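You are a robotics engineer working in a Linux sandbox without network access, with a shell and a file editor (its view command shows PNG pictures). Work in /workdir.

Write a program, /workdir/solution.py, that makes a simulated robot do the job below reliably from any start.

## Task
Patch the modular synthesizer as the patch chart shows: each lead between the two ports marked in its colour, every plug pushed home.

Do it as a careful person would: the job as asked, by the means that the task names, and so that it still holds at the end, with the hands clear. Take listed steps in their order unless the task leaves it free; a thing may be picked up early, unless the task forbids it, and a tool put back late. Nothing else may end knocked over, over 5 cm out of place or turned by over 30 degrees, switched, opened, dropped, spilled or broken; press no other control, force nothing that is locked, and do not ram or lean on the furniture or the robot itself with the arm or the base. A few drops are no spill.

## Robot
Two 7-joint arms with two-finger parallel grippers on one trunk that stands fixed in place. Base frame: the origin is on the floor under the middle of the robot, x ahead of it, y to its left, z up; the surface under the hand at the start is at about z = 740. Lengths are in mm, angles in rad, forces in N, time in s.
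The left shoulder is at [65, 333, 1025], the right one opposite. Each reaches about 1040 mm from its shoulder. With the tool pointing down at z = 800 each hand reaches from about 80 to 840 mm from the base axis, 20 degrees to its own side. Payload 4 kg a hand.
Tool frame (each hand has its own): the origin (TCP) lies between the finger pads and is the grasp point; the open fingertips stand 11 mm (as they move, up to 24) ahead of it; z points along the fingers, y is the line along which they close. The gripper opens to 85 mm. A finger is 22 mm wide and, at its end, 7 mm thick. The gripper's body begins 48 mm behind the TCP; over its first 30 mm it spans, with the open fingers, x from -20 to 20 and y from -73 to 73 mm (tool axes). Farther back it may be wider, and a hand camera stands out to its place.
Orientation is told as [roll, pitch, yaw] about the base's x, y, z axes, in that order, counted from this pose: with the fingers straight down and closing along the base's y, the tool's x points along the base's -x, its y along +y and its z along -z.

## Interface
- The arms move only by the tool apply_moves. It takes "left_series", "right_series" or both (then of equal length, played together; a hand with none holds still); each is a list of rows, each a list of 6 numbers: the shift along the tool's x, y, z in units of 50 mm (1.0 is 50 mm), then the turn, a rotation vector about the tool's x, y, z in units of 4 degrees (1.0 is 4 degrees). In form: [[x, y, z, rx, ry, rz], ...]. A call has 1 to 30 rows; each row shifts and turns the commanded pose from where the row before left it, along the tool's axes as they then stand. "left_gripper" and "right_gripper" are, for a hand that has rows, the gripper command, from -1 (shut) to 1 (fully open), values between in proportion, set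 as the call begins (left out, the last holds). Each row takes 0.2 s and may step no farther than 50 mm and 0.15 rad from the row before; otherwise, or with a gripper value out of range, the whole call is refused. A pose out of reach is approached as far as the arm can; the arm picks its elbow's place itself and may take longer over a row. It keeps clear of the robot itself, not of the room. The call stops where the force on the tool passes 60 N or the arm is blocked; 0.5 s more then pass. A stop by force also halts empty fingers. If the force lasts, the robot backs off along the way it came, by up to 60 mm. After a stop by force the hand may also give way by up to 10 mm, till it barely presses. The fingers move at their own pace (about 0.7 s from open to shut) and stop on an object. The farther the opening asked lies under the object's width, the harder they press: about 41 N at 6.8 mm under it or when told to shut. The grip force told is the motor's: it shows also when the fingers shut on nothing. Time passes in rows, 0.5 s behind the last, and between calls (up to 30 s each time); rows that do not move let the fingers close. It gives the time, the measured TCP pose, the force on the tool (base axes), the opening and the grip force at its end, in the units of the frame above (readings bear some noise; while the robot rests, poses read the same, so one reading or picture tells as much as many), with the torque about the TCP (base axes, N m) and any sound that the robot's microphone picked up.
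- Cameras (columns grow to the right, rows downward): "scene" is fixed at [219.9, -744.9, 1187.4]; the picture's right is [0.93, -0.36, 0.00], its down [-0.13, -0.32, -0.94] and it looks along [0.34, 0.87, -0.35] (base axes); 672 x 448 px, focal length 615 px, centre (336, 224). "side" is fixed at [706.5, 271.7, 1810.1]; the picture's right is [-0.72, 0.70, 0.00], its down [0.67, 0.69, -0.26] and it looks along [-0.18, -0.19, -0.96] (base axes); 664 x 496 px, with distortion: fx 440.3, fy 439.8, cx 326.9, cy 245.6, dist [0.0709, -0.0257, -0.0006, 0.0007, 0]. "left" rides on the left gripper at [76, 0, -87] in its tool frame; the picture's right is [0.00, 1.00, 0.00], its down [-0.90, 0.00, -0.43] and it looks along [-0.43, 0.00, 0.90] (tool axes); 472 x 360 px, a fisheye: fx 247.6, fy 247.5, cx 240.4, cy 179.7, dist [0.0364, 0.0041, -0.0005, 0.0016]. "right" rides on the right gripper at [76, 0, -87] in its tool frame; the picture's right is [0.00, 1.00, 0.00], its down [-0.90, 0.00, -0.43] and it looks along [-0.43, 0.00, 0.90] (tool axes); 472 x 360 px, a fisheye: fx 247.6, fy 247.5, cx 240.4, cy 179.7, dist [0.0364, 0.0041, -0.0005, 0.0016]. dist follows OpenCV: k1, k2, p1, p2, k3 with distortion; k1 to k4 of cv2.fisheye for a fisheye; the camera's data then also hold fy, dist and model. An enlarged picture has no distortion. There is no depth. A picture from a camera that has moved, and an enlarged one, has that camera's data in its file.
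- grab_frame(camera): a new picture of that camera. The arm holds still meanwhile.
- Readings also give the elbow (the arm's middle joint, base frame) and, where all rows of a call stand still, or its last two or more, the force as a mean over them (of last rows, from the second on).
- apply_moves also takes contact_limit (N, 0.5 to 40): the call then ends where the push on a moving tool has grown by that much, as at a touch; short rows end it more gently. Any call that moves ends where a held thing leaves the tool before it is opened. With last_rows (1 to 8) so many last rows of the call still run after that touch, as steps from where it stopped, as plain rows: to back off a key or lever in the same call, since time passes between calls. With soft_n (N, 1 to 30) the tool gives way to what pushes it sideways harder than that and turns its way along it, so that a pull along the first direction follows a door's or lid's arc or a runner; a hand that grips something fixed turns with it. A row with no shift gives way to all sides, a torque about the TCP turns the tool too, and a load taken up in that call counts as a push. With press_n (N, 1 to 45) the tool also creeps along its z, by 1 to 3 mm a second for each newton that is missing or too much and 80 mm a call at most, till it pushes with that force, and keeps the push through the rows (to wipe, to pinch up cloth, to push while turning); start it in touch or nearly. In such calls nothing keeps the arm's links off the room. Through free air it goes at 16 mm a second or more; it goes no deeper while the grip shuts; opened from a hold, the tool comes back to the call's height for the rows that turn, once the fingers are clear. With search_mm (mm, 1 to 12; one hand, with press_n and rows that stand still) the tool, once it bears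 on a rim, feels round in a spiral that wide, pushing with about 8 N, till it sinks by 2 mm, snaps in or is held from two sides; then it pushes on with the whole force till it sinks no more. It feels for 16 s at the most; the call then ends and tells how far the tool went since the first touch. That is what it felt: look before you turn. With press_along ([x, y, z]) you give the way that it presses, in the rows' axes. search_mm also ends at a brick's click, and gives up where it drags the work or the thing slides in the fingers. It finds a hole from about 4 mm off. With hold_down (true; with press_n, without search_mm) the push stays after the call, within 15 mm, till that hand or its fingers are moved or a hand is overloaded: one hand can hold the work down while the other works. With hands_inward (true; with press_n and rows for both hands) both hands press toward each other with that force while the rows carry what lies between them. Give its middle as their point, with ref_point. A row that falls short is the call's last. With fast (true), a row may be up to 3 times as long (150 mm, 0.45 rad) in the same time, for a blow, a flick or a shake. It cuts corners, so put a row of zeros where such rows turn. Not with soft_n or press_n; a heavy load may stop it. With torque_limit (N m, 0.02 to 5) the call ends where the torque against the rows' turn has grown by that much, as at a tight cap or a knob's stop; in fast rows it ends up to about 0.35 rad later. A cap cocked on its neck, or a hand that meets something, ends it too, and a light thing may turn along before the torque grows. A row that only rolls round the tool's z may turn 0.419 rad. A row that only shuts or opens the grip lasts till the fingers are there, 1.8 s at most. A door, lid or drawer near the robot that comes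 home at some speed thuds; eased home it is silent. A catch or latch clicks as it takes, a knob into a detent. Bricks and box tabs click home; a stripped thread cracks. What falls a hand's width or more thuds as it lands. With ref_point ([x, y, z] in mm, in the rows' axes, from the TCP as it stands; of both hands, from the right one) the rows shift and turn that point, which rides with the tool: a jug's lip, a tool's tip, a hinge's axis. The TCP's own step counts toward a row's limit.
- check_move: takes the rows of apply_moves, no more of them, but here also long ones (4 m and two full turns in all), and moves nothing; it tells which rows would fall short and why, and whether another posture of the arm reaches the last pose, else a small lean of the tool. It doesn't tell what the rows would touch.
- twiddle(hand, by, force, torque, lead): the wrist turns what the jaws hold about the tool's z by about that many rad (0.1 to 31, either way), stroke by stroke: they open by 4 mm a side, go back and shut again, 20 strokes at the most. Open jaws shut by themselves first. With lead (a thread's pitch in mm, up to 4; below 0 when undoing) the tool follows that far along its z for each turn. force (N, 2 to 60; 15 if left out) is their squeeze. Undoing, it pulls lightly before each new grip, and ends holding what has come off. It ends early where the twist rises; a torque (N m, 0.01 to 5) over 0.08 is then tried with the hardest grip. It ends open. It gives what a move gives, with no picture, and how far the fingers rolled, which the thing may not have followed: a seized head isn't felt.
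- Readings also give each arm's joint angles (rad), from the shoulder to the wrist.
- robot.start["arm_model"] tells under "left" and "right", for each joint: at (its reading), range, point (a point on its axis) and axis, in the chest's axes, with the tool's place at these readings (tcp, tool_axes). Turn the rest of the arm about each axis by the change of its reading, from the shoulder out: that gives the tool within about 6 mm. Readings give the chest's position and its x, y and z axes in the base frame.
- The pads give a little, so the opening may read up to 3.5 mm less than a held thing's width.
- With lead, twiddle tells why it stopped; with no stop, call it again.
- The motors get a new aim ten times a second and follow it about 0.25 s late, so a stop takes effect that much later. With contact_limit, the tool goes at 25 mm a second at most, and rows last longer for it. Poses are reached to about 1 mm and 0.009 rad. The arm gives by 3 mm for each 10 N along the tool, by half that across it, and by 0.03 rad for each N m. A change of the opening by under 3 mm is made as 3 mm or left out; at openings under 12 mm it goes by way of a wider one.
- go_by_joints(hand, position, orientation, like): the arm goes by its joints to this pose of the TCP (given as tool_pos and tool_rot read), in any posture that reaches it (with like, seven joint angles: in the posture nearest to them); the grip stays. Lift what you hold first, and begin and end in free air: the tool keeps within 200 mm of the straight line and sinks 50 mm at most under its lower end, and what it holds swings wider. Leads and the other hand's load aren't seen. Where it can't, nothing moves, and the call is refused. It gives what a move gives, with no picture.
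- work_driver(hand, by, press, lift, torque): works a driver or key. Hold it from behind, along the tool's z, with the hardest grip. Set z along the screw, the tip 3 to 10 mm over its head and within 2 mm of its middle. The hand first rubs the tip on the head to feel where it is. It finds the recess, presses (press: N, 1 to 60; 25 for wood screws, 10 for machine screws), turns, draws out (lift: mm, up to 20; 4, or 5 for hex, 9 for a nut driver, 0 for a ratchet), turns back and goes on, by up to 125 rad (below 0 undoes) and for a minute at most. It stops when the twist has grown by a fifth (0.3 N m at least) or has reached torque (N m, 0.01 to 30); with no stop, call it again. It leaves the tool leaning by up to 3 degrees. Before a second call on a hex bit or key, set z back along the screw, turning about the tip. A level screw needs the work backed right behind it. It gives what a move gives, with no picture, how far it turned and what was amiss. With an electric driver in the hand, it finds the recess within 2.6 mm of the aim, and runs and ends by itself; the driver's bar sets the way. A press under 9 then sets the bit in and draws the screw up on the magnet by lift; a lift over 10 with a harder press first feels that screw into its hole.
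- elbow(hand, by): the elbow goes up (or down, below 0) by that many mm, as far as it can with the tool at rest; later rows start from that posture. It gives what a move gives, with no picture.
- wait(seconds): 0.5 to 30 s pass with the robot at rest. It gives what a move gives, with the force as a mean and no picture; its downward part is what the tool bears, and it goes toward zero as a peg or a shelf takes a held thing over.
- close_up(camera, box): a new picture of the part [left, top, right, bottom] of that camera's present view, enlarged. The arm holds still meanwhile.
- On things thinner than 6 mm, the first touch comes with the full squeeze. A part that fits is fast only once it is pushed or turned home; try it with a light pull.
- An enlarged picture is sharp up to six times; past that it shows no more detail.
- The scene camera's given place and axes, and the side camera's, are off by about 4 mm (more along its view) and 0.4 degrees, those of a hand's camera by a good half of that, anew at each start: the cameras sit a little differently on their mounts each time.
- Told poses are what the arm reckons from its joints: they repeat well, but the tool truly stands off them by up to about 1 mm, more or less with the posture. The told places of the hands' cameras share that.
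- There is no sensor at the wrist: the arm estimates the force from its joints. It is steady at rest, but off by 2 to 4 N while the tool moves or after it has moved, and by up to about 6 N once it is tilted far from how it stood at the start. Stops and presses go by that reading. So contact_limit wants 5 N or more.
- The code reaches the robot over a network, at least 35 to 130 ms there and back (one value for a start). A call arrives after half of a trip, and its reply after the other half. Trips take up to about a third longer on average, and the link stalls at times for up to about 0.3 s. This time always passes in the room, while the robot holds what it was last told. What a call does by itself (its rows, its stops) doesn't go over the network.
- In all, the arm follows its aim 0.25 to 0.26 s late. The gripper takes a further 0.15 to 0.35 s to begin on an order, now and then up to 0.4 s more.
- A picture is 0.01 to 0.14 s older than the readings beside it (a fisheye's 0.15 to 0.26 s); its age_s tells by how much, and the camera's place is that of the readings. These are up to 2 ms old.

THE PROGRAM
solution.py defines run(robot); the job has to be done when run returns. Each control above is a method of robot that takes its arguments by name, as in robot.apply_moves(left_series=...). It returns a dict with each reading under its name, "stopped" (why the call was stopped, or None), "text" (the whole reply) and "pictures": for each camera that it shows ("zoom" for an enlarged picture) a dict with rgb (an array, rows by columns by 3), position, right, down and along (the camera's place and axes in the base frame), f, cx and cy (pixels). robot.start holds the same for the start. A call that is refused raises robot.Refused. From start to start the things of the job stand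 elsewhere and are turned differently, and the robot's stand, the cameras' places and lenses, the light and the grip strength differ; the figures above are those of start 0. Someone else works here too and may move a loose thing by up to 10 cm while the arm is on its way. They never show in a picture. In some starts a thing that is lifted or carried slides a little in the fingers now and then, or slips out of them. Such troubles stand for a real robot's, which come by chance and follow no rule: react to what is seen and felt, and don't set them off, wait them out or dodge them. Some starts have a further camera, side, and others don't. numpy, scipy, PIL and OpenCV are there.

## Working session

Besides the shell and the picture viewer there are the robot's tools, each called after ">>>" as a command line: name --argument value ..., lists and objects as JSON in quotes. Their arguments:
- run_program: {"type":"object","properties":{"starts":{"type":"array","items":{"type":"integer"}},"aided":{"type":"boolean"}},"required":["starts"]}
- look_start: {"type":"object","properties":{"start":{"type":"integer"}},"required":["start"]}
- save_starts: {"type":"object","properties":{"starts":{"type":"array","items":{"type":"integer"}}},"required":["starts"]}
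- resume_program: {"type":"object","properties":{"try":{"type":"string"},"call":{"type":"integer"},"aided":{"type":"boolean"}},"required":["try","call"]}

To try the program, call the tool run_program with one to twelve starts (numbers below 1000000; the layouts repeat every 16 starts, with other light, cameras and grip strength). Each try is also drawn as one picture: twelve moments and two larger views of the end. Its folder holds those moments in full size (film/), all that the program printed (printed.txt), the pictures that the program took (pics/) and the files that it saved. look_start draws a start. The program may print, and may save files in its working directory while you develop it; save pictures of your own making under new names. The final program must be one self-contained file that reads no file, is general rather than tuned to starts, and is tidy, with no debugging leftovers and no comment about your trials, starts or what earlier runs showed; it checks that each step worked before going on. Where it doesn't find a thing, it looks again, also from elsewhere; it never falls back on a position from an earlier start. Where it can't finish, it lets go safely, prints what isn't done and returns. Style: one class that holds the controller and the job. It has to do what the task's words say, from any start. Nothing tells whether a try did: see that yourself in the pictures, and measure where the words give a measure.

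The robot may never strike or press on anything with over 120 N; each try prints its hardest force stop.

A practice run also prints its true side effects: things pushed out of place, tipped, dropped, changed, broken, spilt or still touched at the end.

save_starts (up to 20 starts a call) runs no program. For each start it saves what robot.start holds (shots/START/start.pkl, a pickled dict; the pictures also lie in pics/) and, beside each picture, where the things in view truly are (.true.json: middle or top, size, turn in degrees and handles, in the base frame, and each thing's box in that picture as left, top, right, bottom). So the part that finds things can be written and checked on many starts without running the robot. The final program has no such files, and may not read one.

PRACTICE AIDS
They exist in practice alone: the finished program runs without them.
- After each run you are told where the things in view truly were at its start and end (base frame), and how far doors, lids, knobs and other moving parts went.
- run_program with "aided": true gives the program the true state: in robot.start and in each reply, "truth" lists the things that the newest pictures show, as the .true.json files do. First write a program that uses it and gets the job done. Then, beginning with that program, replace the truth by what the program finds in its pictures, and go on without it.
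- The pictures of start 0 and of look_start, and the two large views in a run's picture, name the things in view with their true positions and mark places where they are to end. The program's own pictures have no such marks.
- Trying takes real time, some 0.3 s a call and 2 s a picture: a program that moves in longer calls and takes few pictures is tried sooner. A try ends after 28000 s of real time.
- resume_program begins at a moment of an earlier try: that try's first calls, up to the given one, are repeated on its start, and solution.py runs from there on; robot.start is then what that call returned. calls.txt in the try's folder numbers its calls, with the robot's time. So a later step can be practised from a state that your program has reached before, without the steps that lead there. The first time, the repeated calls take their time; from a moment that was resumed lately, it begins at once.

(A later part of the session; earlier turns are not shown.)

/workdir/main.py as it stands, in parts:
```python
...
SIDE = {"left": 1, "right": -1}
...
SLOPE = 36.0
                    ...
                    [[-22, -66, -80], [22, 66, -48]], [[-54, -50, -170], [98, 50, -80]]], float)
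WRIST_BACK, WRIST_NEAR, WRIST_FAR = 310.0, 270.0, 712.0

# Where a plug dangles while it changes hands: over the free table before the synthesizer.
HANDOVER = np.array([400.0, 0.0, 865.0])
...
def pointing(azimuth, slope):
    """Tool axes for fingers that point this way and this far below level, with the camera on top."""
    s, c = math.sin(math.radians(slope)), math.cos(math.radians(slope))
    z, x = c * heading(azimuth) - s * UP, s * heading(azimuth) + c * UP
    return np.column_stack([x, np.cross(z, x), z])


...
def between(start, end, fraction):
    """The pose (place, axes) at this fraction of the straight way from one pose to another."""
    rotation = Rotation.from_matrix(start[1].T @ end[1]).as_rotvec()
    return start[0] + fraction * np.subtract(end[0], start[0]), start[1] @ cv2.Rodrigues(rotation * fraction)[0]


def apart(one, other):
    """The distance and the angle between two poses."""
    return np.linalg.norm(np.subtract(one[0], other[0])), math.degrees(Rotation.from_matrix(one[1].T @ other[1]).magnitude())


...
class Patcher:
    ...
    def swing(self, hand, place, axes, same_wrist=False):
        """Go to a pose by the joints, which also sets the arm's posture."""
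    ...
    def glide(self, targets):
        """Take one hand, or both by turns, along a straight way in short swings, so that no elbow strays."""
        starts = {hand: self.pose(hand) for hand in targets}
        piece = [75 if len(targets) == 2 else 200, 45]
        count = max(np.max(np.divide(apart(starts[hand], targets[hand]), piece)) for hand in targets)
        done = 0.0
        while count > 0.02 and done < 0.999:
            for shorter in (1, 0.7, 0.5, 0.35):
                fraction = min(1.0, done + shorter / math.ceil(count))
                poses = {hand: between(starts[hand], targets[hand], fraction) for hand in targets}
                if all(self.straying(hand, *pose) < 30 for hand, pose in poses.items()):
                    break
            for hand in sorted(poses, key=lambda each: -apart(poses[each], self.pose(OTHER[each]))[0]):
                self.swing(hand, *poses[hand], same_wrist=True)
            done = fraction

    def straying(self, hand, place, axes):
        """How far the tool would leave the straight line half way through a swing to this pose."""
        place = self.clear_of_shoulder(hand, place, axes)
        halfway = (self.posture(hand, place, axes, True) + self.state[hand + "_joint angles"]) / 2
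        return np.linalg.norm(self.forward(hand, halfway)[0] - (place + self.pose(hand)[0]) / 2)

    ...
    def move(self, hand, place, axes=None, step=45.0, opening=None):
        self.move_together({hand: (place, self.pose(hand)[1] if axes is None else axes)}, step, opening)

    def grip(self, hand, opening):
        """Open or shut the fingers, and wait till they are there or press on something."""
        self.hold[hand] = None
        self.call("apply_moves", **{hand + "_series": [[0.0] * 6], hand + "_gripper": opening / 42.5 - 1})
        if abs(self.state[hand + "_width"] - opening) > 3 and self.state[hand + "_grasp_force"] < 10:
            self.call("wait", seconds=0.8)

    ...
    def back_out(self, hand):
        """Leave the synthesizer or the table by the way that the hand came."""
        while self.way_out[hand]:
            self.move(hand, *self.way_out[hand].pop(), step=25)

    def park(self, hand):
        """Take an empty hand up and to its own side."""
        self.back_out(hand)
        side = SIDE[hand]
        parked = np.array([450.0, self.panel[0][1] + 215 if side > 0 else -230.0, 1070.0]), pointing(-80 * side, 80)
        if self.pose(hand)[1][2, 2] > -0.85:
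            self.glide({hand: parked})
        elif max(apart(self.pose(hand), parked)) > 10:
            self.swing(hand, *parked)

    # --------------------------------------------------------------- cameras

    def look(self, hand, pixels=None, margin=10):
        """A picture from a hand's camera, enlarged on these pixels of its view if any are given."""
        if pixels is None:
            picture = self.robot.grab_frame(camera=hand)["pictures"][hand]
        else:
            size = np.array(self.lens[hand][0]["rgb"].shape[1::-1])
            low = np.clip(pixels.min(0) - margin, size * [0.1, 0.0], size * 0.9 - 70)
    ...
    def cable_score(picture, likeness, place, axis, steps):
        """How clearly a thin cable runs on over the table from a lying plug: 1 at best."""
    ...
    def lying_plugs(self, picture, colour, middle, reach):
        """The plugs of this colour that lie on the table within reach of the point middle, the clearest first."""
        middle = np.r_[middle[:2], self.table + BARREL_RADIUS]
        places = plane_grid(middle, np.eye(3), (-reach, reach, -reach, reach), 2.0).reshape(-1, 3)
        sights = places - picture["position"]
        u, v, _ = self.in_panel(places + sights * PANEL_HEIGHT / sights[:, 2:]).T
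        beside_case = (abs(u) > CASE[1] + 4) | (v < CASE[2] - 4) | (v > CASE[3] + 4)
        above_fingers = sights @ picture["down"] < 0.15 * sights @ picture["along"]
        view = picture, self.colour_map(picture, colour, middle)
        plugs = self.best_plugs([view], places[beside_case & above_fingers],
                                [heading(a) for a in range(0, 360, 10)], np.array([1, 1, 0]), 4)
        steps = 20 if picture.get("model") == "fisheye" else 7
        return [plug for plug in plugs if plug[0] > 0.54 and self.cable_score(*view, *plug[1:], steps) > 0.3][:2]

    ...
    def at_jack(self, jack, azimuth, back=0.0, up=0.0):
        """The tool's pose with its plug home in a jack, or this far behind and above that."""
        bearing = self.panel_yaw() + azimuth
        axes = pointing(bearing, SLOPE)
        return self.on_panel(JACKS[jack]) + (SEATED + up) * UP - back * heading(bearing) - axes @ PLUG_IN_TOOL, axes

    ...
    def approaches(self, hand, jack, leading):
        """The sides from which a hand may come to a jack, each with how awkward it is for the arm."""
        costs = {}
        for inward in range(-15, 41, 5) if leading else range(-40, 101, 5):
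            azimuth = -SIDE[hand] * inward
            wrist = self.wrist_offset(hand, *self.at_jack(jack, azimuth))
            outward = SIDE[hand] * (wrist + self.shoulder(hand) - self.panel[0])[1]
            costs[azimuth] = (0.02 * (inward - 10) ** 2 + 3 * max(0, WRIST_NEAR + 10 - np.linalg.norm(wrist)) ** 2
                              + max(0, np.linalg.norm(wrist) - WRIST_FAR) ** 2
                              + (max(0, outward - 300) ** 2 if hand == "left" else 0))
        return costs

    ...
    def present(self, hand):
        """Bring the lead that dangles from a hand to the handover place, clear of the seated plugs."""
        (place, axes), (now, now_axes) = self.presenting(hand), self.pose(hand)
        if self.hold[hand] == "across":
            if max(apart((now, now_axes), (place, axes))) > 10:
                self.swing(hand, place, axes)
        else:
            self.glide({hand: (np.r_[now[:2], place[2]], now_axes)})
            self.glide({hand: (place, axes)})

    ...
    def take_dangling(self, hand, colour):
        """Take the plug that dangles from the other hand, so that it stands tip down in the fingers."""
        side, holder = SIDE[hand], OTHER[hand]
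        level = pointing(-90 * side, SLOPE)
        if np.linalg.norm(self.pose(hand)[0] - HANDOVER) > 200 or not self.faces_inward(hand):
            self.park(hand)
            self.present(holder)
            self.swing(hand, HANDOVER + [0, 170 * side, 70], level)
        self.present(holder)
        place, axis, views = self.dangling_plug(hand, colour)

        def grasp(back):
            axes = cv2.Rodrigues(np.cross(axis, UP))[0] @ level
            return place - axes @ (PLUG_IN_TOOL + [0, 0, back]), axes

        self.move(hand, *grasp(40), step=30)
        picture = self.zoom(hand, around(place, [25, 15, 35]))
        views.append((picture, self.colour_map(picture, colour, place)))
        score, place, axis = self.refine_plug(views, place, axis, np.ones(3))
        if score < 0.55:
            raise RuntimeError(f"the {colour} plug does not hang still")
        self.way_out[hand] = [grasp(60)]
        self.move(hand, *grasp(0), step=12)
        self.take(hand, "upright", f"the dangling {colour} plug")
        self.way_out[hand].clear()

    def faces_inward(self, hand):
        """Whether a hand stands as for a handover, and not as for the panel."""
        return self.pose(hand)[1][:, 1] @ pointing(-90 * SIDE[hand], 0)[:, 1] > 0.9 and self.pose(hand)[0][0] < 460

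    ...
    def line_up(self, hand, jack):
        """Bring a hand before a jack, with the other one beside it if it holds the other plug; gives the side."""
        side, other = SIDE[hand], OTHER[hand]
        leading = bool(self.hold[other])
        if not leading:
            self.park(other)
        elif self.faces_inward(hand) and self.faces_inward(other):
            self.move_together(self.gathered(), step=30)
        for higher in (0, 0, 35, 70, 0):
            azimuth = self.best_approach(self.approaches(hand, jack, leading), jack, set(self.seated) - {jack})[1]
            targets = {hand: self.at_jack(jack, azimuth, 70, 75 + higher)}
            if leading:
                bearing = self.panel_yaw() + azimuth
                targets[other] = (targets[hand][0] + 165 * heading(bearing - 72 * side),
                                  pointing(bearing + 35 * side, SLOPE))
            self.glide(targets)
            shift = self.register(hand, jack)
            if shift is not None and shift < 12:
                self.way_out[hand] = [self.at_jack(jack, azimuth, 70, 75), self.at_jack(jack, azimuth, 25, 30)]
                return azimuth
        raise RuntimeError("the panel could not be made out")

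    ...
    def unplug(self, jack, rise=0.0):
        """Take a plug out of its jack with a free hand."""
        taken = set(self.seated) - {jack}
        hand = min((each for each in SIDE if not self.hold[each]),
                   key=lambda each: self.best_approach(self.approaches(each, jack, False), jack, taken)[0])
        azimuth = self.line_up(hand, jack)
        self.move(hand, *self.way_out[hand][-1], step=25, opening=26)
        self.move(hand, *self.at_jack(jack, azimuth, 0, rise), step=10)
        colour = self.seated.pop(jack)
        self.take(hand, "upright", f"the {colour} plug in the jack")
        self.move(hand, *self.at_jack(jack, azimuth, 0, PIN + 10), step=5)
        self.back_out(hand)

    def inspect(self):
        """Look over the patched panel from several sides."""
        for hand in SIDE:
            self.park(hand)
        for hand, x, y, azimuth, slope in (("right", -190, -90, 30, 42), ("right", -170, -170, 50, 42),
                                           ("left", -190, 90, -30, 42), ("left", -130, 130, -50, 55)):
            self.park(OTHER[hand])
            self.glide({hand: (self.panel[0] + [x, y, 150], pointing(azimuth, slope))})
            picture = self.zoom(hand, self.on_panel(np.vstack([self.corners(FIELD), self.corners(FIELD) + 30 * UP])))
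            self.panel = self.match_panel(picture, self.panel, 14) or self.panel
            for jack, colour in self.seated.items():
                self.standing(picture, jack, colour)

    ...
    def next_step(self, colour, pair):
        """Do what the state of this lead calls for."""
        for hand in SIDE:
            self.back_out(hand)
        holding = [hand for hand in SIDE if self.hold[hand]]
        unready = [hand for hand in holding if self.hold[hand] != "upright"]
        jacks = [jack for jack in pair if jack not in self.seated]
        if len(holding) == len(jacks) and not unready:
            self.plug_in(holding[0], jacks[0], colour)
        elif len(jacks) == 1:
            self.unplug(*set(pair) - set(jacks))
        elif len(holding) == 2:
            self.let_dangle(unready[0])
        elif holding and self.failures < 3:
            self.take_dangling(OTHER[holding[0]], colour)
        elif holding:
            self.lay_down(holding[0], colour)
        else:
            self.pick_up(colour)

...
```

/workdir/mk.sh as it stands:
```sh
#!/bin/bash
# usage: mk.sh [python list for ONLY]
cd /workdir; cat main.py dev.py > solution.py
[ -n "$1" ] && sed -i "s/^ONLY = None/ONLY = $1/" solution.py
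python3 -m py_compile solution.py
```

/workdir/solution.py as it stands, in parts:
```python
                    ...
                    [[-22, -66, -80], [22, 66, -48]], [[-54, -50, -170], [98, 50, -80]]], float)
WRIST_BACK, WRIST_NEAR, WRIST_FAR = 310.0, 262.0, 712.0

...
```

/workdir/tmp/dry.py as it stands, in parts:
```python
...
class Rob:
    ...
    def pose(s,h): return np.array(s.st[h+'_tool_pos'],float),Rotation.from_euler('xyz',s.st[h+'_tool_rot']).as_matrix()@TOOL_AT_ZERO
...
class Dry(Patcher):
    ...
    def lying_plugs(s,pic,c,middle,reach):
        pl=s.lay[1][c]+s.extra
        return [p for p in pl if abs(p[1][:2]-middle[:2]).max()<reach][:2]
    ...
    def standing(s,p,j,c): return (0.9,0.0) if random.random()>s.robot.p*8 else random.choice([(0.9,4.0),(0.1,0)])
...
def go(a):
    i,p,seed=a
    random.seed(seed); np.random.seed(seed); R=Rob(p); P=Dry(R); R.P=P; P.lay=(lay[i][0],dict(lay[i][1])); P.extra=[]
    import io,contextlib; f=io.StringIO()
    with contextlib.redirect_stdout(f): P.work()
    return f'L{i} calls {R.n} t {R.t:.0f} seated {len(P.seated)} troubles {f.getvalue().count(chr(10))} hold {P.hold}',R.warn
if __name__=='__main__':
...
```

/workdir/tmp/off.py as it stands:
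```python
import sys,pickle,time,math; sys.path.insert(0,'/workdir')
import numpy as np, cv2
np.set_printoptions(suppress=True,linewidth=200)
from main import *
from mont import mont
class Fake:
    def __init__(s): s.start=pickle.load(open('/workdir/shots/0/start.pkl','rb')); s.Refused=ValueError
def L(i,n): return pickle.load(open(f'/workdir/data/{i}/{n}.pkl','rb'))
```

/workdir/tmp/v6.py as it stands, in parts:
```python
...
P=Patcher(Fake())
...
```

```bash
cd /workdir && sed -i 's/+ 215 if side > 0 else -230.0, 1070.0/+ 215 if side > 0 else -265.0, 1070.0/; s/HANDOVER + \[0, 170 \* side, 70\], level/HANDOVER + [0, 145 * side, 70], level/' main.py && cd tmp && cat > d2.py <<'E'
from dry import *
import dry
o=Rob.go_by_joints
def g(s,hand,position,orientation,like):
    r=o(s,hand,position,orientation,like)
    if s.P.colour in sys.argv[2:]: print(s.n,s.P.colour,hand[0],np.round(position),np.round(like,1), {k:v for k,v in s.warn.items() if v[1]==s.n-1},file=sys.stderr)
    return r
Rob.go_by_joints=g
print(go((int(sys.argv[1]),0,3))[1])
E
python3 d2.py 0 red orange 2>&1 | cut -c1-200
```

```text
18 red r [ 450. -265. 1070.] [ 1.   0.3  1.3  1.6  2.7 -1.5 -1.4] {}
19 red l [ 481.  329. 1030.] [ 0.7  0.4  1.   1.6  2.8 -1.4  1.4] {}
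29 red l [ 420.  312. 1165.] [ 1.1  0.3  1.4  1.4  2.9 -1.7  1.3] {}
30 red l [ 400.   85. 1165.] [ 1.3  0.3  1.   1.2  2.8 -1.8 -1.9] {}
31 red r [ 400. -145.  935.] [ 0.1  0.5  0.4  2.2  2.  -1.3 -0.5] {}
50 red l [482. 129. 974.] [ 0.7  0.3  0.7  2.5  1.1 -0.8 -0.6] {}
51 red r [482. -26. 935.] [ 0.9  0.4  0.4  2.4  0.5 -0.7 -0.4] {}
52 red l [514. 183. 975.] [ 0.6  0.2  0.7  2.4  1.  -0.7 -0.6] {}
53 red r [514.  23. 914.] [ 1.   0.5  0.4  2.2 -0.1 -0.5 -0.2] {}
54 red l [547. 238. 957.] [ 0.5  0.3  0.6  2.4  0.7 -0.7 -0.5] {}
55 red r [545.  73. 894.] [ 1.1  0.7  0.3  2.  -0.9 -0.5  0.3] {}
61 red l [522. 256. 985.] [ 0.7  0.2  1.   2.3  1.7 -0.6 -1.1] {}
62 red l [ 489.  283. 1025.] [ 0.9  0.3  1.4  2.   2.3 -1.1 -1.4] {}
63 red l [ 450.  312. 1070.] [ 0.8  0.3  1.3  1.6  2.7 -1.5 -1.3] {}
64 red r [538. 135. 894.] [ 1.3  0.8  0.3  1.7 -1.7 -0.6  0.9] {}
65 red r [535. 162. 894.] [ 1.3  0.9  0.2  1.5 -1.9 -0.7  1.1] {}
235 orange r [468. -84. 938.] [ 1.3  0.3  0.6  2.3 -0.8 -0.2  0.5] {}
236 orange r [ 464. -126.  969.] [ 1.6  0.2  1.3  2.3  2.1 -0.3 -1.9] {}
237 orange r [ 456. -211. 1030.] [ 1.4  0.3  1.5  1.9  2.5 -1.1 -1.6] {}
238 orange r [ 450. -265. 1070.] [ 1.   0.3  1.3  1.6  2.7 -1.5 -1.4] {}
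239 orange l [ 643.  310. 1030.] [ 0.3  0.7  0.6  0.9  2.7 -1.6  1.8] {}
249 orange l [ 420.  310. 1165.] [ 1.1  0.3  1.4  1.4  2.9 -1.7  1.8] {}
250 orange l [ 400.   85. 1165.] [ 1.3  0.3  1.   1.2  2.8 -1.8 -1.9] {}
251 orange r [ 400. -145.  935.] [ 0.1  0.5  0.4  2.2  2.  -1.3 -0.5] {}
270 orange l [ 455.   90. 1011.] [ 1.7  0.1  1.4  2.5  0.9 -0.5 -0.8] {}
271 orange r [454. -68. 992.] [ 1.3  0.2  0.9  2.5  0.6 -0.5 -0.5] {}
272 orange l [ 460.  105. 1003.] [ 1.8  0.1  1.2  2.5 -0.5 -0.3  0.2] {}
273 orange r [459. -60. 925.] [ 1.2  0.4  0.4  2.5 -0.6 -0.6 -0. ] {}
280 orange l [ 458.  141. 1015.] [ 2.4  0.1  2.1  2.4  1.5 -0.2 -1.4] {}
281 orange l [ 456.  193. 1032.] [ 1.9  0.2  2.1  2.2  2.2 -0.8 -1.6] {}
282 orange l [ 451.  297. 1065.] [ 0.9  0.3  1.4  1.7  2.6 -1.4 -1.3] {}
283 orange l [ 450.  312. 1070.] [ 0.8  0.3  1.3  1.6  2.7 -1.5 -1.3] {}
284 orange r [523. -16. 894.] [ 1.   0.6  0.3  2.3 -0.1 -0.6 -0.2] {}
{('dev', 'swing<unfold'): (365, 1), ('dev', 'swing<glide<park<hover_over_plug<pick_up'): (138, 71), ('leftrows', 'move<set_square<seat<plug_in'): (10, 111), ('tether1', 'swing<glide<line_up<plug_in'):
```

```bash
cd /workdir && python3 - <<'E'
s=open('main.py').read()
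def rep(a,b):
    global s
    assert s.count(a)==1,(s.count(a),a)
    s=s.replace(a,b)
rep("310.0, 270.0, 712.0","310.0, 262.0, 712.0")
rep('''        piece = [75 if len(targets) == 2 else 200, 45]
        count = max(np.max(np.divide(apart(starts[hand], targets[hand]), piece)) for hand in targets)
        done = 0.0
        while count > 0.02 and done < 0.999:
            for shorter in (1, 0.7, 0.5, 0.35):
                fraction = min(1.0, done + shorter / math.ceil(count))
                poses = {hand: between(starts[hand], targets[hand], fraction) for hand in targets}
                if all(self.straying(hand, *pose) < 30 for hand, pose in poses.items()):
                    break
''','''        distance, angle = np.max([apart(starts[hand], targets[hand]) for hand in targets], axis=0)
        count = math.ceil(max(distance / (75 if len(targets) == 2 else 200), angle / 45))
        leeway = np.clip(0.1 * distance + 0.4 * angle, 6, 30)
        done = 0.0
        while max(distance, angle) > 2 and done < 0.999:
            for shorter in (1, 0.7, 0.5, 0.35, 0.25):
                fraction = min(1.0, done + shorter / count)
                poses = {hand: between(starts[hand], targets[hand], fraction) for hand in targets}
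                if all(self.straying(hand, *pose) < leeway for hand, pose in poses.items()):
                    break
''')
rep('''                self.way_out[hand] = [self.at_jack(jack, azimuth, 70, 75), self.at_jack(jack, azimuth, 25, 30)]
''','''                self.glide({hand: self.at_jack(jack, azimuth, 30, 40)})
                self.way_out[hand] = [self.at_jack(jack, azimuth, 30, 40)]
''')
rep('''        self.back_out(hand)
        self.standing(self.zoom''','''        self.back_out(hand)
        self.glide({hand: self.at_jack(jack, azimuth, 70, 75)})
        self.standing(self.zoom''')
rep('''        self.move(hand, *self.way_out[hand][-1], step=25, opening=26)
''','''        self.grip(hand, 26)
''')
open('main.py','w').write(s)
E
cd tmp; python3 dry.py 0 11 6 9 0 8 15; python3 dry.py 0.01 11 6 9 0 8 15 1 2 3 4 5 7 10 12 13 14
```

```text
L11 calls 466 t 1117 seated 14 troubles 0 hold {'left': None, 'right': None}
L6 calls 465 t 1079 seated 14 troubles 0 hold {'left': None, 'right': None}
L9 calls 458 t 1069 seated 14 troubles 0 hold {'left': None, 'right': None}
L0 calls 439 t 1078 seated 14 troubles 0 hold {'left': None, 'right': None}
L8 calls 447 t 1063 seated 14 troubles 0 hold {'left': None, 'right': None}
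L15 calls 441 t 1059 seated 14 troubles 0 hold {'left': None, 'right': None}
('dev', 'swing<unfold') [(365, 15), (365, 11), (365, 9)]
('leftrows', 'move<pick_up') [(10, 11), (10, 8), (10, 6)]
('limit j1', 'swing<glide<inspect') [(4, 8)]
('limit j3', 'swing<glide<inspect') [(-1, 0), (-2, 11)]
('limit j4', 'swing<glide<inspect') [(-3, 8)]
('limit j7', 'swing<glide<park<hover_over_plug<pick_up') [(6, 9)]
('plugs', 'swing<glide<line_up<plug_in') [(13, 15), (13, 11), (13, 9)]
('plugs', 'swing<glide<plug_in') [(13, 15), (13, 11), (13, 9)]
('wall', 'swing<take_dangling') [(313, 8), (306, 15)]
L11 calls 1035 t 2389 seated 14 troubles 29 hold {'left': None, 'right': None}
L6 calls 653 t 1483 seated 14 troubles 13 hold {'left': None, 'right': None}
L9 calls 648 t 1458 seated 14 troubles 11 hold {'left': None, 'right': None}
L0 calls 531 t 1267 seated 14 troubles 6 hold {'left': None, 'right': None}
L8 calls 697 t 1571 seated 14 troubles 13 hold {'left': None, 'right': None}
L15 calls 589 t 1370 seated 14 troubles 9 hold {'left': None, 'right': None}
L1 calls 835 t 1944 seated 14 troubles 22 hold {'left': None, 'right': None}
L2 calls 627 t 1462 seated 14 troubles 12 hold {'left': None, 'right': None}
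L3 calls 513 t 1187 seated 14 troubles 4 hold {'left': None, 'right': None}
L4 calls 923 t 2694 seated 12 troubles 27 hold {'left': None, 'right': None}
L5 calls 757 t 2299 seated 12 troubles 16 hold {'left': None, 'right': None}
L7 calls 556 t 1302 seated 14 troubles 7 hold {'left': None, 'right': None}
L10 calls 600 t 1333 seated 14 troubles 12 hold {'left': None, 'right': None}
L12 calls 866 t 2008 seated 13 troubles 24 hold {'left': None, 'right': None}
L13 calls 655 t 1460 seated 14 troubles 14 hold {'left': None, 'right': None}
L14 calls 743 t 2258 seated 12 troubles 22 hold {'left': None, 'right': None}
('dev', 'swing<glide<park<hover_over_plug<pick_up') [(139, 1)]
('dev', 'swing<unfold') [(365, 15), (365, 14), (365, 13)]
('hands', 'swing<glide<present<take_dangling') [(8, 11)]
('leftrows', 'let_dangle') [(10, 14), (10, 12), (10, 11)]
('leftrows', 'move<back_out') [(32, 10)]
('leftrows', 'move<pick_up') [(32, 10), (11, 12), (10, 11)]
('leftrows', 'touch_down<pick_up') [(32, 10)]
('limit j1', 'swing<glide<inspect') [(4, 8)]
('limit j1', 'swing<glide<present<take_dangling') [(0, 11)]
('limit j3', 'swing<glide<inspect') [(-1, 7), (-1, 0), (-2, 11)]
('limit j4', 'swing<glide<inspect') [(-3, 8)]
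('limit j5', 'swing<glide<park<hover_over_plug<pick_up') [(2, 12), (0, 1)]
('limit j7', 'swing<glide<park<hover_over_plug<pick_up') [(6, 9)]
('plugs', 'swing<glide<let_dangle') [(13, 15), (13, 14), (13, 12)]
('plugs', 'swing<glide<let_go') [(13, 12)]
('plugs', 'swing<glide<line_up<plug_in') [(13, 15), (13, 14), (13, 13)]
('plugs', 'swing<glide<line_up<unplug') [(13, 15), (13, 12), (13, 11)]
('plugs', 'swing<glide<park<line_up<unplug') [(13, 12), (13, 1)]
('plugs', 'swing<glide<park<look_for<hover_over_plug<pick_up') [(13, 12)]
('plugs', 'swing<glide<park<take_dangling') [(13, 15), (13, 8), (13, 4)]
('plugs', 'swing<glide<plug_in') [(13, 15), (13, 14), (13, 13)]
('plugs', 'swing<glide<present<take_dangling') [(13, 12), (13, 11), (13, 5)]
('tether', 'let_dangle') [(306, 11)]
('wall', 'swing<glide<park<lay_down') [(304, 11)]
('wall', 'swing<glide<park<take_dangling') [(321, 8), (315, 14), (314, 4)]
('wall', 'swing<take_dangling') [(313, 8), (307, 14), (306, 15)]
```

```bash
cd /workdir && python3 - <<'E'
s=open('main.py').read()
def rep(a,b):
    global s
    assert s.count(a)==1,(s.count(a),a)
    s=s.replace(a,b)
rep('''        if np.linalg.norm(self.pose(hand)[0] - HANDOVER) > 200 or not self.faces_inward(hand):
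''','''        if self.pose(hand)[0][2] > HANDOVER[2] + 80 or not self.faces_inward(hand):
''')
rep('''        unready = [hand for hand in holding if self.hold[hand] != "upright"]
''','''        unready = [hand for hold in ("across", "askew") for hand in holding if self.hold[hand] == hold]
''')
rep('''(("right", -190, -90, 30, 42), ("right", -170, -170, 50, 42),
                                           ("left", -190, 90, -30, 42), ("left", -130, 130, -50, 55)):''','''(("right", -160, -60, 20, 48), ("right", -130, -150, 50, 48),
                                           ("left", -160, 60, -20, 48), ("left", -120, 130, -45, 52)):''')
rep("[x, y, 150], pointing(azimuth, slope)","[x, y, 170], pointing(azimuth, slope)")
open('main.py','w').write(s)
E
cd tmp; sed -i "s/hold {P.hold}'/hold {P.hold}'+('\\\\n'+f.getvalue()[-700:] if len(P.seated)<14 else '')/" dry.py; python3 dry.py 0.01 11 6 9 0 8 15 1 2 3 4 5 7 10 12 13 14 | grep -v "^('plugs\|seated 14"
```

```text
L4 calls 922 t 2712 seated 12 troubles 27 hold {'left': None, 'right': None}
on the table
blue lead: the blue lead was not found on the table
blue lead: the blue lead was not found on the table
blue lead: the blue lead was not found on the table
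purple lead: the plug slid in the right hand
orange lead: the dangling orange plug was missed
orange lead: the dangling orange plug was missed
green lead: the plug slipped out of the left hand
green lead: the plug slipped out of the right hand
green lead: no green plug was seen dangling
green lead: the dangling green plug was missed
green lead: the plug slipped out of the left hand
black lead: the plug slipped out of the right hand
black lead: the plug slipped out of the right hand
black lead: the plug slid in the right hand

L5 calls 757 t 2313 seated 12 troubles 16 hold {'left': None, 'right': None}
ead: the blue lead was not found on the table
blue lead: the blue lead was not found on the table
blue lead: the blue lead was not found on the table
blue lead: the blue lead was not found on the table
blue lead: the blue lead was not found on the table
blue lead: the blue lead was not found on the table
blue lead: the blue lead was not found on the table
blue lead: the blue lead was not found on the table
blue lead: the blue lead was not found on the table
purple lead: the dangling purple plug was missed
orange lead: the plug slipped out of the right hand
orange lead: the plug slipped out of the left hand
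black lead: the black plug did not go home
black lead: the black plug did not go home

L12 calls 868 t 2036 seated 13 troubles 24 hold {'left': None, 'right': None}
w lead: the yellow plug did not go home
blue lead: no blue plug was seen dangling
blue lead: the plug slipped out of the right hand
blue lead: the blue plug in the jack was missed
blue lead: the blue plug on the table was missed
purple lead: the plug slid in the left hand
purple lead: the plug slid in the left hand
purple lead: the plug slid in the right hand
orange lead: no orange plug was seen dangling
orange lead: the dangling orange plug was missed
orange lead: no orange plug was seen dangling
green lead: the green plug on the table was missed
black lead: the black plug on the table was missed
black lead: the black plug on the table was missed
black lead: no black plug was seen dangling

L14 calls 743 t 2277 seated 12 troubles 22 hold {'left': None, 'right': None}
blue lead was not found on the table
blue lead: the blue lead was not found on the table
blue lead: the blue lead was not found on the table
blue lead: the blue lead was not found on the table
blue lead: the blue lead was not found on the table
blue lead: the blue lead was not found on the table
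blue lead: the blue lead was not found on the table
blue lead: the blue lead was not found on the table
blue lead: the blue lead was not found on the table
purple lead: the dangling purple plug was missed
orange lead: no orange plug was seen dangling
black lead: the plug slipped out of the left hand
black lead: the plug slipped out of the right hand
black lead: the black plug on the table was missed

('dev', 'swing<glide<inspect') [(191, 9), (160, 7), (159, 11)]
('dev', 'swing<glide<park<hover_over_plug<pick_up') [(139, 1)]
('dev', 'swing<unfold') [(365, 15), (365, 14), (365, 13)]
('hands', 'swing<glide<present<take_dangling') [(8, 11)]
('leftrows', 'let_dangle') [(10, 14), (10, 12), (10, 11)]
('leftrows', 'move<back_out') [(32, 10)]
('leftrows', 'move<pick_up') [(32, 10), (11, 12), (10, 11)]
('leftrows', 'touch_down<pick_up') [(32, 10)]
('limit j1', 'swing<glide<present<take_dangling') [(0, 11)]
('limit j5', 'swing<glide<inspect') [(5, 8)]
('limit j5', 'swing<glide<park<hover_over_plug<pick_up') [(2, 12), (0, 1)]
('limit j7', 'swing<glide<inspect') [(4, 9), (4, 3), (3, 5)]
('limit j7', 'swing<glide<park<hover_over_plug<pick_up') [(6, 9)]
('wall', 'swing<glide<park<lay_down') [(304, 11)]
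('wall', 'swing<glide<park<take_dangling') [(321, 8), (315, 14), (314, 4)]
('wall', 'swing<take_dangling') [(313, 8), (307, 14), (306, 15)]
```

```bash
cd /workdir && python3 - <<'E'
s=open('main.py').read()
def rep(a,b):
    global s
    assert s.count(a)==1,(s.count(a),a)
    s=s.replace(a,b)
i=s.index("    def park(self"); j=s.index("    # --------------------------------------------------------------- cameras")
s=s[:i]+'''    def points_down(self, hand):
        return self.pose(hand)[1][2, 2] < -0.85

    def parked(self, hand):
        """The pose of a hand that is out of the way: up and to its own side."""
        y = self.panel[0][1] + 215 if hand == "left" else -265.0
        return np.array([450.0, y, 1070.0]), pointing(-80 * SIDE[hand], 80)

    def wayside(self, hand, place):
        """A pose between a place and the parked one, so that the hand turns and tilts one after the other."""
        middle = (place + self.parked(hand)[0]) / 2
        room = (self.panel[0][1] + ROOM_LEFT - middle[1]) / 250 if hand == "left" else 1.0
        return middle, pointing(-SIDE[hand] * math.degrees(math.asin(np.clip(room, 0, 0.85))), SLOPE)

    def park(self, hand):
        self.back_out(hand)
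        if self.pose(hand)[0][2] < 1030 and not self.points_down(hand):
            self.glide({hand: self.wayside(hand, self.pose(hand)[0])})
        if max(apart(self.pose(hand), self.parked(hand))) > 10:
            self.swing(hand, *self.parked(hand))

'''+s[j:]
rep("        if self.pose(hand)[1][2, 2] > -0.85:\n            self.park(hand)","        if not self.points_down(hand):\n            self.park(hand)")
rep('''            self.glide(targets)
            shift''','''            if self.points_down(hand):
                self.glide({hand: self.wayside(hand, targets[hand][0])})
            self.glide(targets)
            shift''')
rep("(max(0, outward - 300) ** 2 if","(max(0, outward - ROOM_LEFT) ** 2 if")
rep("# Where a plug dangles","# How far left of the panel's middle the left wrist may go: a wall stands on that side.\nROOM_LEFT = 295.0\n\n# Where a plug dangles")
rep('''(("right", -160, -60, 20, 48), ("right", -130, -150, 50, 48),
                                           ("left", -160, 60, -20, 48), ("left", -120, 130, -45, 52)):''','''(("right", -140, -120, 42, 46), ("right", -70, -180, 70, 46),
                                           ("left", -130, 110, -42, 48), ("left", -70, 130, -65, 58)):''')
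rep('''        return [plug for plug in plugs if plug[0] > 0.54 and self.cable_score(*view, *plug[1:], steps) > 0.3][:2]''','''        return [plug for plug in plugs if plug[0] > least and self.cable_score(*view, *plug[1:], steps) > 0.3][:2]''')
rep('''        steps = 20 if picture.get("model") == "fisheye" else 7''','''        least, steps = (0.45, 20) if picture.get("model") == "fisheye" else (0.54, 7)''')
open('main.py','w').write(s)
E
cd tmp; sed -i "s/pl=s.lay\[1\]\[c\]+s.extra/pl=[(0.9,*p[1:]) for p in s.lay[1][c]]/" dry.py; python3 dry.py 0 11 6 9 0 8 15 10 13| grep -v "^('plugs";  python3 dry.py 0.01 11 6 9 0 8 15 1 2 3 4 5 7 10 12 13 14 | grep -v "^('plugs.*\[(13\|seated 14\|lead:"
```

```text
L11 calls 459 t 1097 seated 14 troubles 0 hold {'left': None, 'right': None}
L6 calls 456 t 1048 seated 14 troubles 0 hold {'left': None, 'right': None}
L9 calls 445 t 1007 seated 14 troubles 0 hold {'left': None, 'right': None}
L0 calls 440 t 1039 seated 14 troubles 0 hold {'left': None, 'right': None}
L8 calls 441 t 1039 seated 14 troubles 0 hold {'left': None, 'right': None}
L15 calls 437 t 1039 seated 14 troubles 0 hold {'left': None, 'right': None}
L10 calls 446 t 1025 seated 14 troubles 0 hold {'left': None, 'right': None}
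L13 calls 440 t 1006 seated 14 troubles 0 hold {'left': None, 'right': None}
('dev', 'swing<unfold') [(365, 15), (365, 13), (365, 11)]
('leftrows', 'move<pick_up') [(32, 10), (10, 11), (10, 8)]
('leftrows', 'touch_down<pick_up') [(32, 10)]
('wall', 'swing<glide<park') [(303, 9), (302, 15), (302, 10)]
('wall', 'swing<park') [(305, 9), (302, 13), (302, 11)]
('wall', 'swing<park<line_up<plug_in') [(308, 9), (306, 13), (306, 11)]
('wall', 'swing<take_dangling') [(313, 8), (306, 15), (306, 10)]
L10 calls 778 t 1747 seated 12 troubles 21 hold {'left': None, 'right': None}
ead: the blue plug did not go home

L12 calls 898 t 2051 seated 13 troubles 23 hold {'left': None, 'right': None}
 plug slipped out of the left hand

('dev', 'swing<unfold') [(365, 15), (365, 14), (365, 13)]
('hands', 'swing<glide<present<take_dangling') [(8, 11)]
('leftrows', 'let_dangle') [(10, 12), (10, 9), (10, 1)]
('leftrows', 'let_dangle<let_go') [(10, 10)]
('leftrows', 'move<pick_up') [(32, 10), (10, 12), (10, 11)]
('leftrows', 'touch_down<pick_up') [(32, 10)]
('limit j1', 'swing<glide<present<take_dangling') [(-2, 0)]
('wall', 'swing<glide<line_up<unplug') [(315, 10), (304, 12), (303, 11)]
('wall', 'swing<glide<park') [(303, 9), (302, 15), (302, 14)]
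('wall', 'swing<glide<park<take_dangling') [(327, 2), (325, 3), (323, 5)]
('wall', 'swing<park') [(305, 12), (305, 9), (302, 13)]
('wall', 'swing<park<lay_down<let_go') [(300, 10)]
('wall', 'swing<park<line_up<plug_in') [(308, 9), (307, 12), (306, 13)]
('wall', 'swing<park<line_up<unplug') [(306, 11), (304, 12)]
('wall', 'swing<park<look_for<hover_over_plug<pick_up') [(306, 12), (305, 11), (305, 1)]
('wall', 'swing<park<take_dangling') [(309, 12), (307, 6), (306, 11)]
('wall', 'swing<take_dangling') [(313, 8), (307, 14), (306, 15)]
```

```bash
cd /workdir && python3 - <<'E'
s=open('main.py').read()
def rep(a,b):
    global s
    assert s.count(a)==1,(s.count(a),a)
    s=s.replace(a,b)
rep("ROOM_LEFT - middle[1]) / 250","ROOM_LEFT - 25 - middle[1]) / 250")
rep("self.glide({hand: (np.r_[now[:2], place[2]], now_axes)})","self.glide({hand: (np.r_[0.65 * now[:2] + 0.35 * place[:2], place[2]], now_axes)})")
open('main.py','w').write(s)
E
cd tmp; python3 dry.py 0.01 11 6 9 0 8 15 1 2  | grep -v "^('plugs.*\[(13\|seated 14\|lead:"; cd ..; ./mk.sh
```

```text
('dev', 'swing<unfold') [(365, 15), (365, 11), (365, 9)]
('leftrows', 'let_dangle') [(10, 9), (10, 1), (10, 0)]
('leftrows', 'move<pick_up') [(10, 11), (10, 8), (10, 6)]
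('limit j1', 'swing<glide<present<take_dangling') [(3, 15), (0, 11)]
('wall', 'swing<glide<park<take_dangling') [(321, 2), (315, 11), (312, 6)]
('wall', 'swing<park<look_for<hover_over_plug<pick_up') [(302, 9)]
('wall', 'swing<take_dangling') [(313, 8), (306, 15), (305, 2)]
```

>>> run_program --starts '[54,59,52,60]' --aided true

```text
start 54: the program ran to its end; ended at 1300 s after 644 calls; force stops 9, the hardest at 63 N; side effects: none; picture: runs/023_start54/film.png
truly, at the start (base frame, mm): red lead middle [518.0, 298.0, 742.0]; red plug middle [501.0, 204.0, 744.0], turned 38.0 degrees; red plug middle [541.0, 205.0, 744.0], turned 146.0 degrees; yellow lead middle [555.0, -198.0, 742.0]; yellow plug middle [561.0, -102.0, 744.0], turned 142.0 degrees; yellow plug middle [600.0, -113.0, 744.0], turned 16.0 degrees; blue lead middle [645.0, 425.0, 742.0]; blue plug middle [614.0, 335.0, 744.0], turned 29.0 degrees; blue plug middle [654.0, 330.0, 744.0], turned 137.0 degrees; green lead middle [528.0, -107.0, 742.0]; green plug middle [520.0, -12.0, 744.0], turned 154.0 degrees; green plug middle [560.0, -17.0, 744.0], turned 27.0 degrees; orange lead middle [755.0, 304.0, 742.0]; orange plug middle [776.0, 226.0, 744.0], turned 25.0 degrees; orange plug middle [816.0, 229.0, 744.0], turned 159.0 degrees; purple lead middle [814.0, -222.0, 742.0]
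truly, at the end (base frame, mm): red lead middle [716.0, 204.0, 876.0]; red plug middle [681.0, 225.0, 800.0], turned -151.0 degrees; red plug middle [682.0, 177.0, 801.0], turned 171.0 degrees; yellow lead middle [675.0, 178.0, 889.0]; yellow plug middle [648.0, 224.0, 801.0], turned -30.0 degrees; yellow plug middle [683.0, 129.0, 801.0], turned 50.0 degrees; blue lead middle [636.0, 485.0, 743.0]; blue plug middle [469.0, 475.0, 745.0], turned 87.0 degrees; blue plug middle [803.0, 489.0, 745.0], turned 91.0 degrees; green lead middle [686.0, 79.0, 873.0]; green plug middle [652.0, 32.0, 801.0], turned -32.0 degrees; green plug middle [650.0, 128.0, 801.0], turned 11.0 degrees; orange lead middle [281.0, -1.0, 744.0]; orange plug middle [305.0, -142.0, 745.0], turned 3.0 degrees; orange plug middle [349.0, 124.0, 745.0], turned 116.0 degrees; purple lead middle [687.0, 32.0, 873.0]
ng outside); the commanded pose is now the measured one
blue lead: a move was stopped: stopped in row 3 (left hand): the force on the tool passed its limit at 63 N (the readings are from after the stop); the commanded pose is now the measured one
blue lead: a move was stopped: stopped in row 3 (left hand): the arm was blocked (hand on something outside); the commanded pose is now the measured one
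orange lead: the orange lead is no longer where it was
orange lead: the orange plug does not hang still
orange lead: no orange plug was seen dangling
orange lead: no orange plug was seen dangling
orange lead: the orange plug does not hang still
orange lead: the orange plug does not hang still
orange lead: the orange plug does not hang still
orange lead: the orange plug does not hang still
orange lead: the orange plug does not hang still
black lead: the black lead is no longer where it was
black lead: a move was stopped: stopped in row 4 (left hand): the force on the tool passed its limit at 60 N (the readings are from after the stop); the commanded pose is now the measured one
black lead: a move was stopped: stopped in row 3 (left hand): the force on the tool passed its limit at 60 N (the readings are from after the stop); the commanded pose is now the measured one
black lead: a move was stopped: stopped in row 4 (left hand): the arm was blocked (hand on something outside); the commanded pose is now the measured one
black lead: a move was stopped: stopped in row 3 (left hand): the force on the tool passed its limit at 60 N (the readings are from after the stop); the commanded pose is now the measured one
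black lead: a move was stopped: stopped in row 4 (left hand): the arm was blocked (hand on something outside); the commanded pose is now the measured one
black lead: a move was stopped: stopped in row 4 (left hand): the force on the tool passed its limit at 60 N (the readings are from after the stop); the commanded pose is now the measured one
black lead: a move was stopped: stopped in row 3 (left hand): the arm was blocked (hand on something outside); the commanded pose is now the measured one
black lead: a move was stopped: stopped in row 3 (left hand): the force on the tool passed its limit at 60 N (the readings are from after the stop); the commanded pose is now the measured one
black lead: a move was stopped: stopped in row 4 (left hand): the arm was blocked (hand on something outside); the commanded pose is now the measured one
seated 8 sim 1299.5 real 1518

start 59: the program ran to its end; ended at 1124 s after 560 calls; force stops 0; side effects: none; picture: runs/023_start59/film.png
truly, at the start (base frame, mm): red lead middle [414.0, 377.0, 742.0]; red plug middle [399.0, 283.0, 744.0], turned 39.0 degrees; red plug middle [439.0, 284.0, 744.0], turned 146.0 degrees; yellow lead middle [551.0, -215.0, 742.0]; yellow plug middle [515.0, -126.0, 744.0], turned 165.0 degrees; yellow plug middle [554.0, -119.0, 744.0], turned 36.0 degrees; blue lead middle [578.0, 427.0, 742.0]; blue plug middle [554.0, 335.0, 744.0], turned 34.0 degrees; blue plug middle [593.0, 333.0, 744.0], turned 141.0 degrees; green lead middle [634.0, -214.0, 742.0]; green plug middle [605.0, -123.0, 744.0], turned 161.0 degrees; green plug middle [645.0, -119.0, 744.0], turned 32.0 degrees; orange lead middle [660.0, 439.0, 742.0]; orange plug middle [631.0, 348.0, 744.0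], turned 23.0 degrees; orange plug middle [671.0, 346.0, 744.0], turned 158.0 degrees; purple lead middle [744.0, -196.0, 742.0]
truly, at the end (base frame, mm): red lead middle [638.0, 199.0, 873.0]; red plug middle [599.0, 221.0, 801.0], turned -145.0 degrees; red plug middle [603.0, 173.0, 801.0], turned 175.0 degrees; yellow lead middle [610.0, 179.0, 883.0]; yellow plug middle [566.0, 218.0, 801.0], turned -20.0 degrees; yellow plug middle [608.0, 125.0, 801.0], turned 54.0 degrees; blue lead middle [616.0, 132.0, 882.0]; blue plug middle [570.0, 170.0, 800.0], turned -135.0 degrees; blue plug middle [613.0, 78.0, 801.0], turned 173.0 degrees; green lead middle [613.0, 78.0, 876.0]; green plug middle [585.0, 27.0, 801.0], turned -24.0 degrees; green plug middle [575.0, 122.0, 801.0], turned 18.0 degrees; orange lead middle [612.0, 70.0, 872.0]; orange plug middle [547.0, 71.0, 801.0], turned -172.0 degrees; orange plug middle [618.0, 30.0, 801.0], turned -156.0 degrees; purple lead middle [627.0, 38.0, 827.0]
seated 14 sim 1124.3 real 1498

start 52: the program ran to its end; ended at 1451 s after 679 calls; force stops 0; side effects: none; picture: runs/023_start52/film.png
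truly, at the start (base frame, mm): red lead middle [403.0, 320.0, 742.0]; red plug middle [429.0, 228.0, 744.0], turned 64.0 degrees; red plug middle [464.0, 247.0, 744.0], turned 172.0 degrees; yellow lead middle [516.0, -164.0, 742.0]; yellow plug middle [442.0, -103.0, 744.0], turned -167.0 degrees; yellow plug middle [473.0, -78.0, 744.0], turned 74.0 degrees; blue lead middle [583.0, 441.0, 742.0]; blue plug middle [557.0, 350.0, 744.0], turned 26.0 degrees; blue plug middle [597.0, 350.0, 744.0], turned 163.0 degrees; green lead middle [560.0, -77.0, 745.0]; green plug middle [495.0, -10.0, 744.0], turned -151.0 degrees; green plug middle [528.0, 13.0, 744.0], turned -146.0 degrees; orange lead middle [662.0, 439.0, 742.0]; orange plug middle [635.0, 349.0, 744.0], turned 15.0 degrees; orange plug middle [675.0, 346.0, 744.0], turned 156.0 degrees; purple lead middle [590.0, -212.0, 742.0]
truly, at the end (base frame, mm): red lead middle [720.0, 191.0, 877.0]; red plug middle [687.0, 211.0, 801.0], turned -146.0 degrees; red plug middle [686.0, 163.0, 801.0], turned 170.0 degrees; yellow lead middle [703.0, 170.0, 875.0]; yellow plug middle [686.0, 115.0, 801.0], turned -23.0 degrees; yellow plug middle [654.0, 211.0, 801.0], turned 16.0 degrees; blue lead middle [701.0, 115.0, 874.0]; blue plug middle [654.0, 163.0, 801.0], turned -167.0 degrees; blue plug middle [685.0, 67.0, 801.0], turned 167.0 degrees; green lead middle [765.0, -70.0, 745.0]; green plug middle [675.0, -96.0, 745.0], turned -71.0 degrees; green plug middle [795.0, -160.0, 745.0], turned 23.0 degrees; orange lead middle [681.0, 64.0, 872.0]; orange plug middle [619.0, 68.0, 801.0], turned -158.0 degrees; orange plug middle [685.0, 19.0, 801.0], turned -164.0 degrees; purple lead middle [456.0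, -190.0, 742.0]
purple lead: the purple plug on the table was missed
purple lead: the purple lead is no longer where it was
purple lead: the purple plug on the table was missed
purple lead: the purple plug on the table was missed
purple lead: the purple plug on the table was missed
purple lead: the purple plug on the table was missed
purple lead: the purple plug on the table was missed
purple lead: the purple plug on the table was missed
purple lead: the purple plug on the table was missed
green lead: the green lead is no longer where it was
green lead: the green plug on the table was missed
green lead: the green plug on the table was missed
green lead: the green plug on the table was missed
green lead: the green plug on the table was missed
green lead: the green plug on the table was missed
green lead: the green plug on the table was missed
green lead: the green plug on the table was missed
green lead: the green plug on the table was missed
seated 10 sim 1450.6 real 1721

start 60: the program ran to its end; ended at 1099 s after 535 calls; force stops 0; side effects: none; picture: runs/023_start60/film.png
truly, at the start (base frame, mm): red lead middle [467.0, 415.0, 742.0]; red plug middle [452.0, 321.0, 744.0], turned 39.0 degrees; red plug middle [492.0, 323.0, 744.0], turned 147.0 degrees; yellow lead middle [527.0, -167.0, 742.0]; yellow plug middle [542.0, -73.0, 744.0], turned 134.0 degrees; yellow plug middle [579.0, -87.0, 744.0], turned 6.0 degrees; blue lead middle [611.0, 434.0, 742.0]; blue plug middle [572.0, 347.0, 744.0], turned 24.0 degrees; blue plug middle [611.0, 339.0, 744.0], turned 132.0 degrees; green lead middle [700.0, -183.0, 742.0]; green plug middle [655.0, -98.0, 744.0], turned 171.0 degrees; green plug middle [693.0, -87.0, 744.0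], turned 43.0 degrees; orange lead middle [710.0, 466.0, 743.0]; orange plug middle [681.0, 373.0, 744.0], turned 174.0 degrees; orange plug middle [721.0, 372.0, 744.0], turned 173.0 degrees; purple lead middle [780.0, -168.0, 742.0]
truly, at the end (base frame, mm): red lead middle [700.0, 229.0, 857.0]; red plug middle [659.0, 251.0, 801.0], turned -152.0 degrees; red plug middle [658.0, 203.0, 801.0], turned 165.0 degrees; yellow lead middle [674.0, 209.0, 876.0]; yellow plug middle [657.0, 155.0, 801.0], turned -32.0 degrees; yellow plug middle [626.0, 252.0, 801.0], turned 10.0 degrees; blue lead middle [668.0, 161.0, 880.0]; blue plug middle [656.0, 107.0, 801.0], turned -152.0 degrees; blue plug middle [625.0, 204.0, 801.0], turned 140.0 degrees; green lead middle [653.0, 109.0, 879.0]; green plug middle [623.0, 60.0, 801.0], turned -25.0 degrees; green plug middle [624.0, 156.0, 801.0], turned 10.0 degrees; orange lead middle [654.0, 107.0, 869.0]; orange plug middle [590.0, 109.0, 801.0], turned -162.0 degrees; orange plug middle [655.0, 59.0, 801.0], turned -161.0 degrees; purple lead middle [669.0, 71.0, 832.0]
black lead: the black lead is no longer where it was
seated 14 sim 1098.8 real 1406
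```

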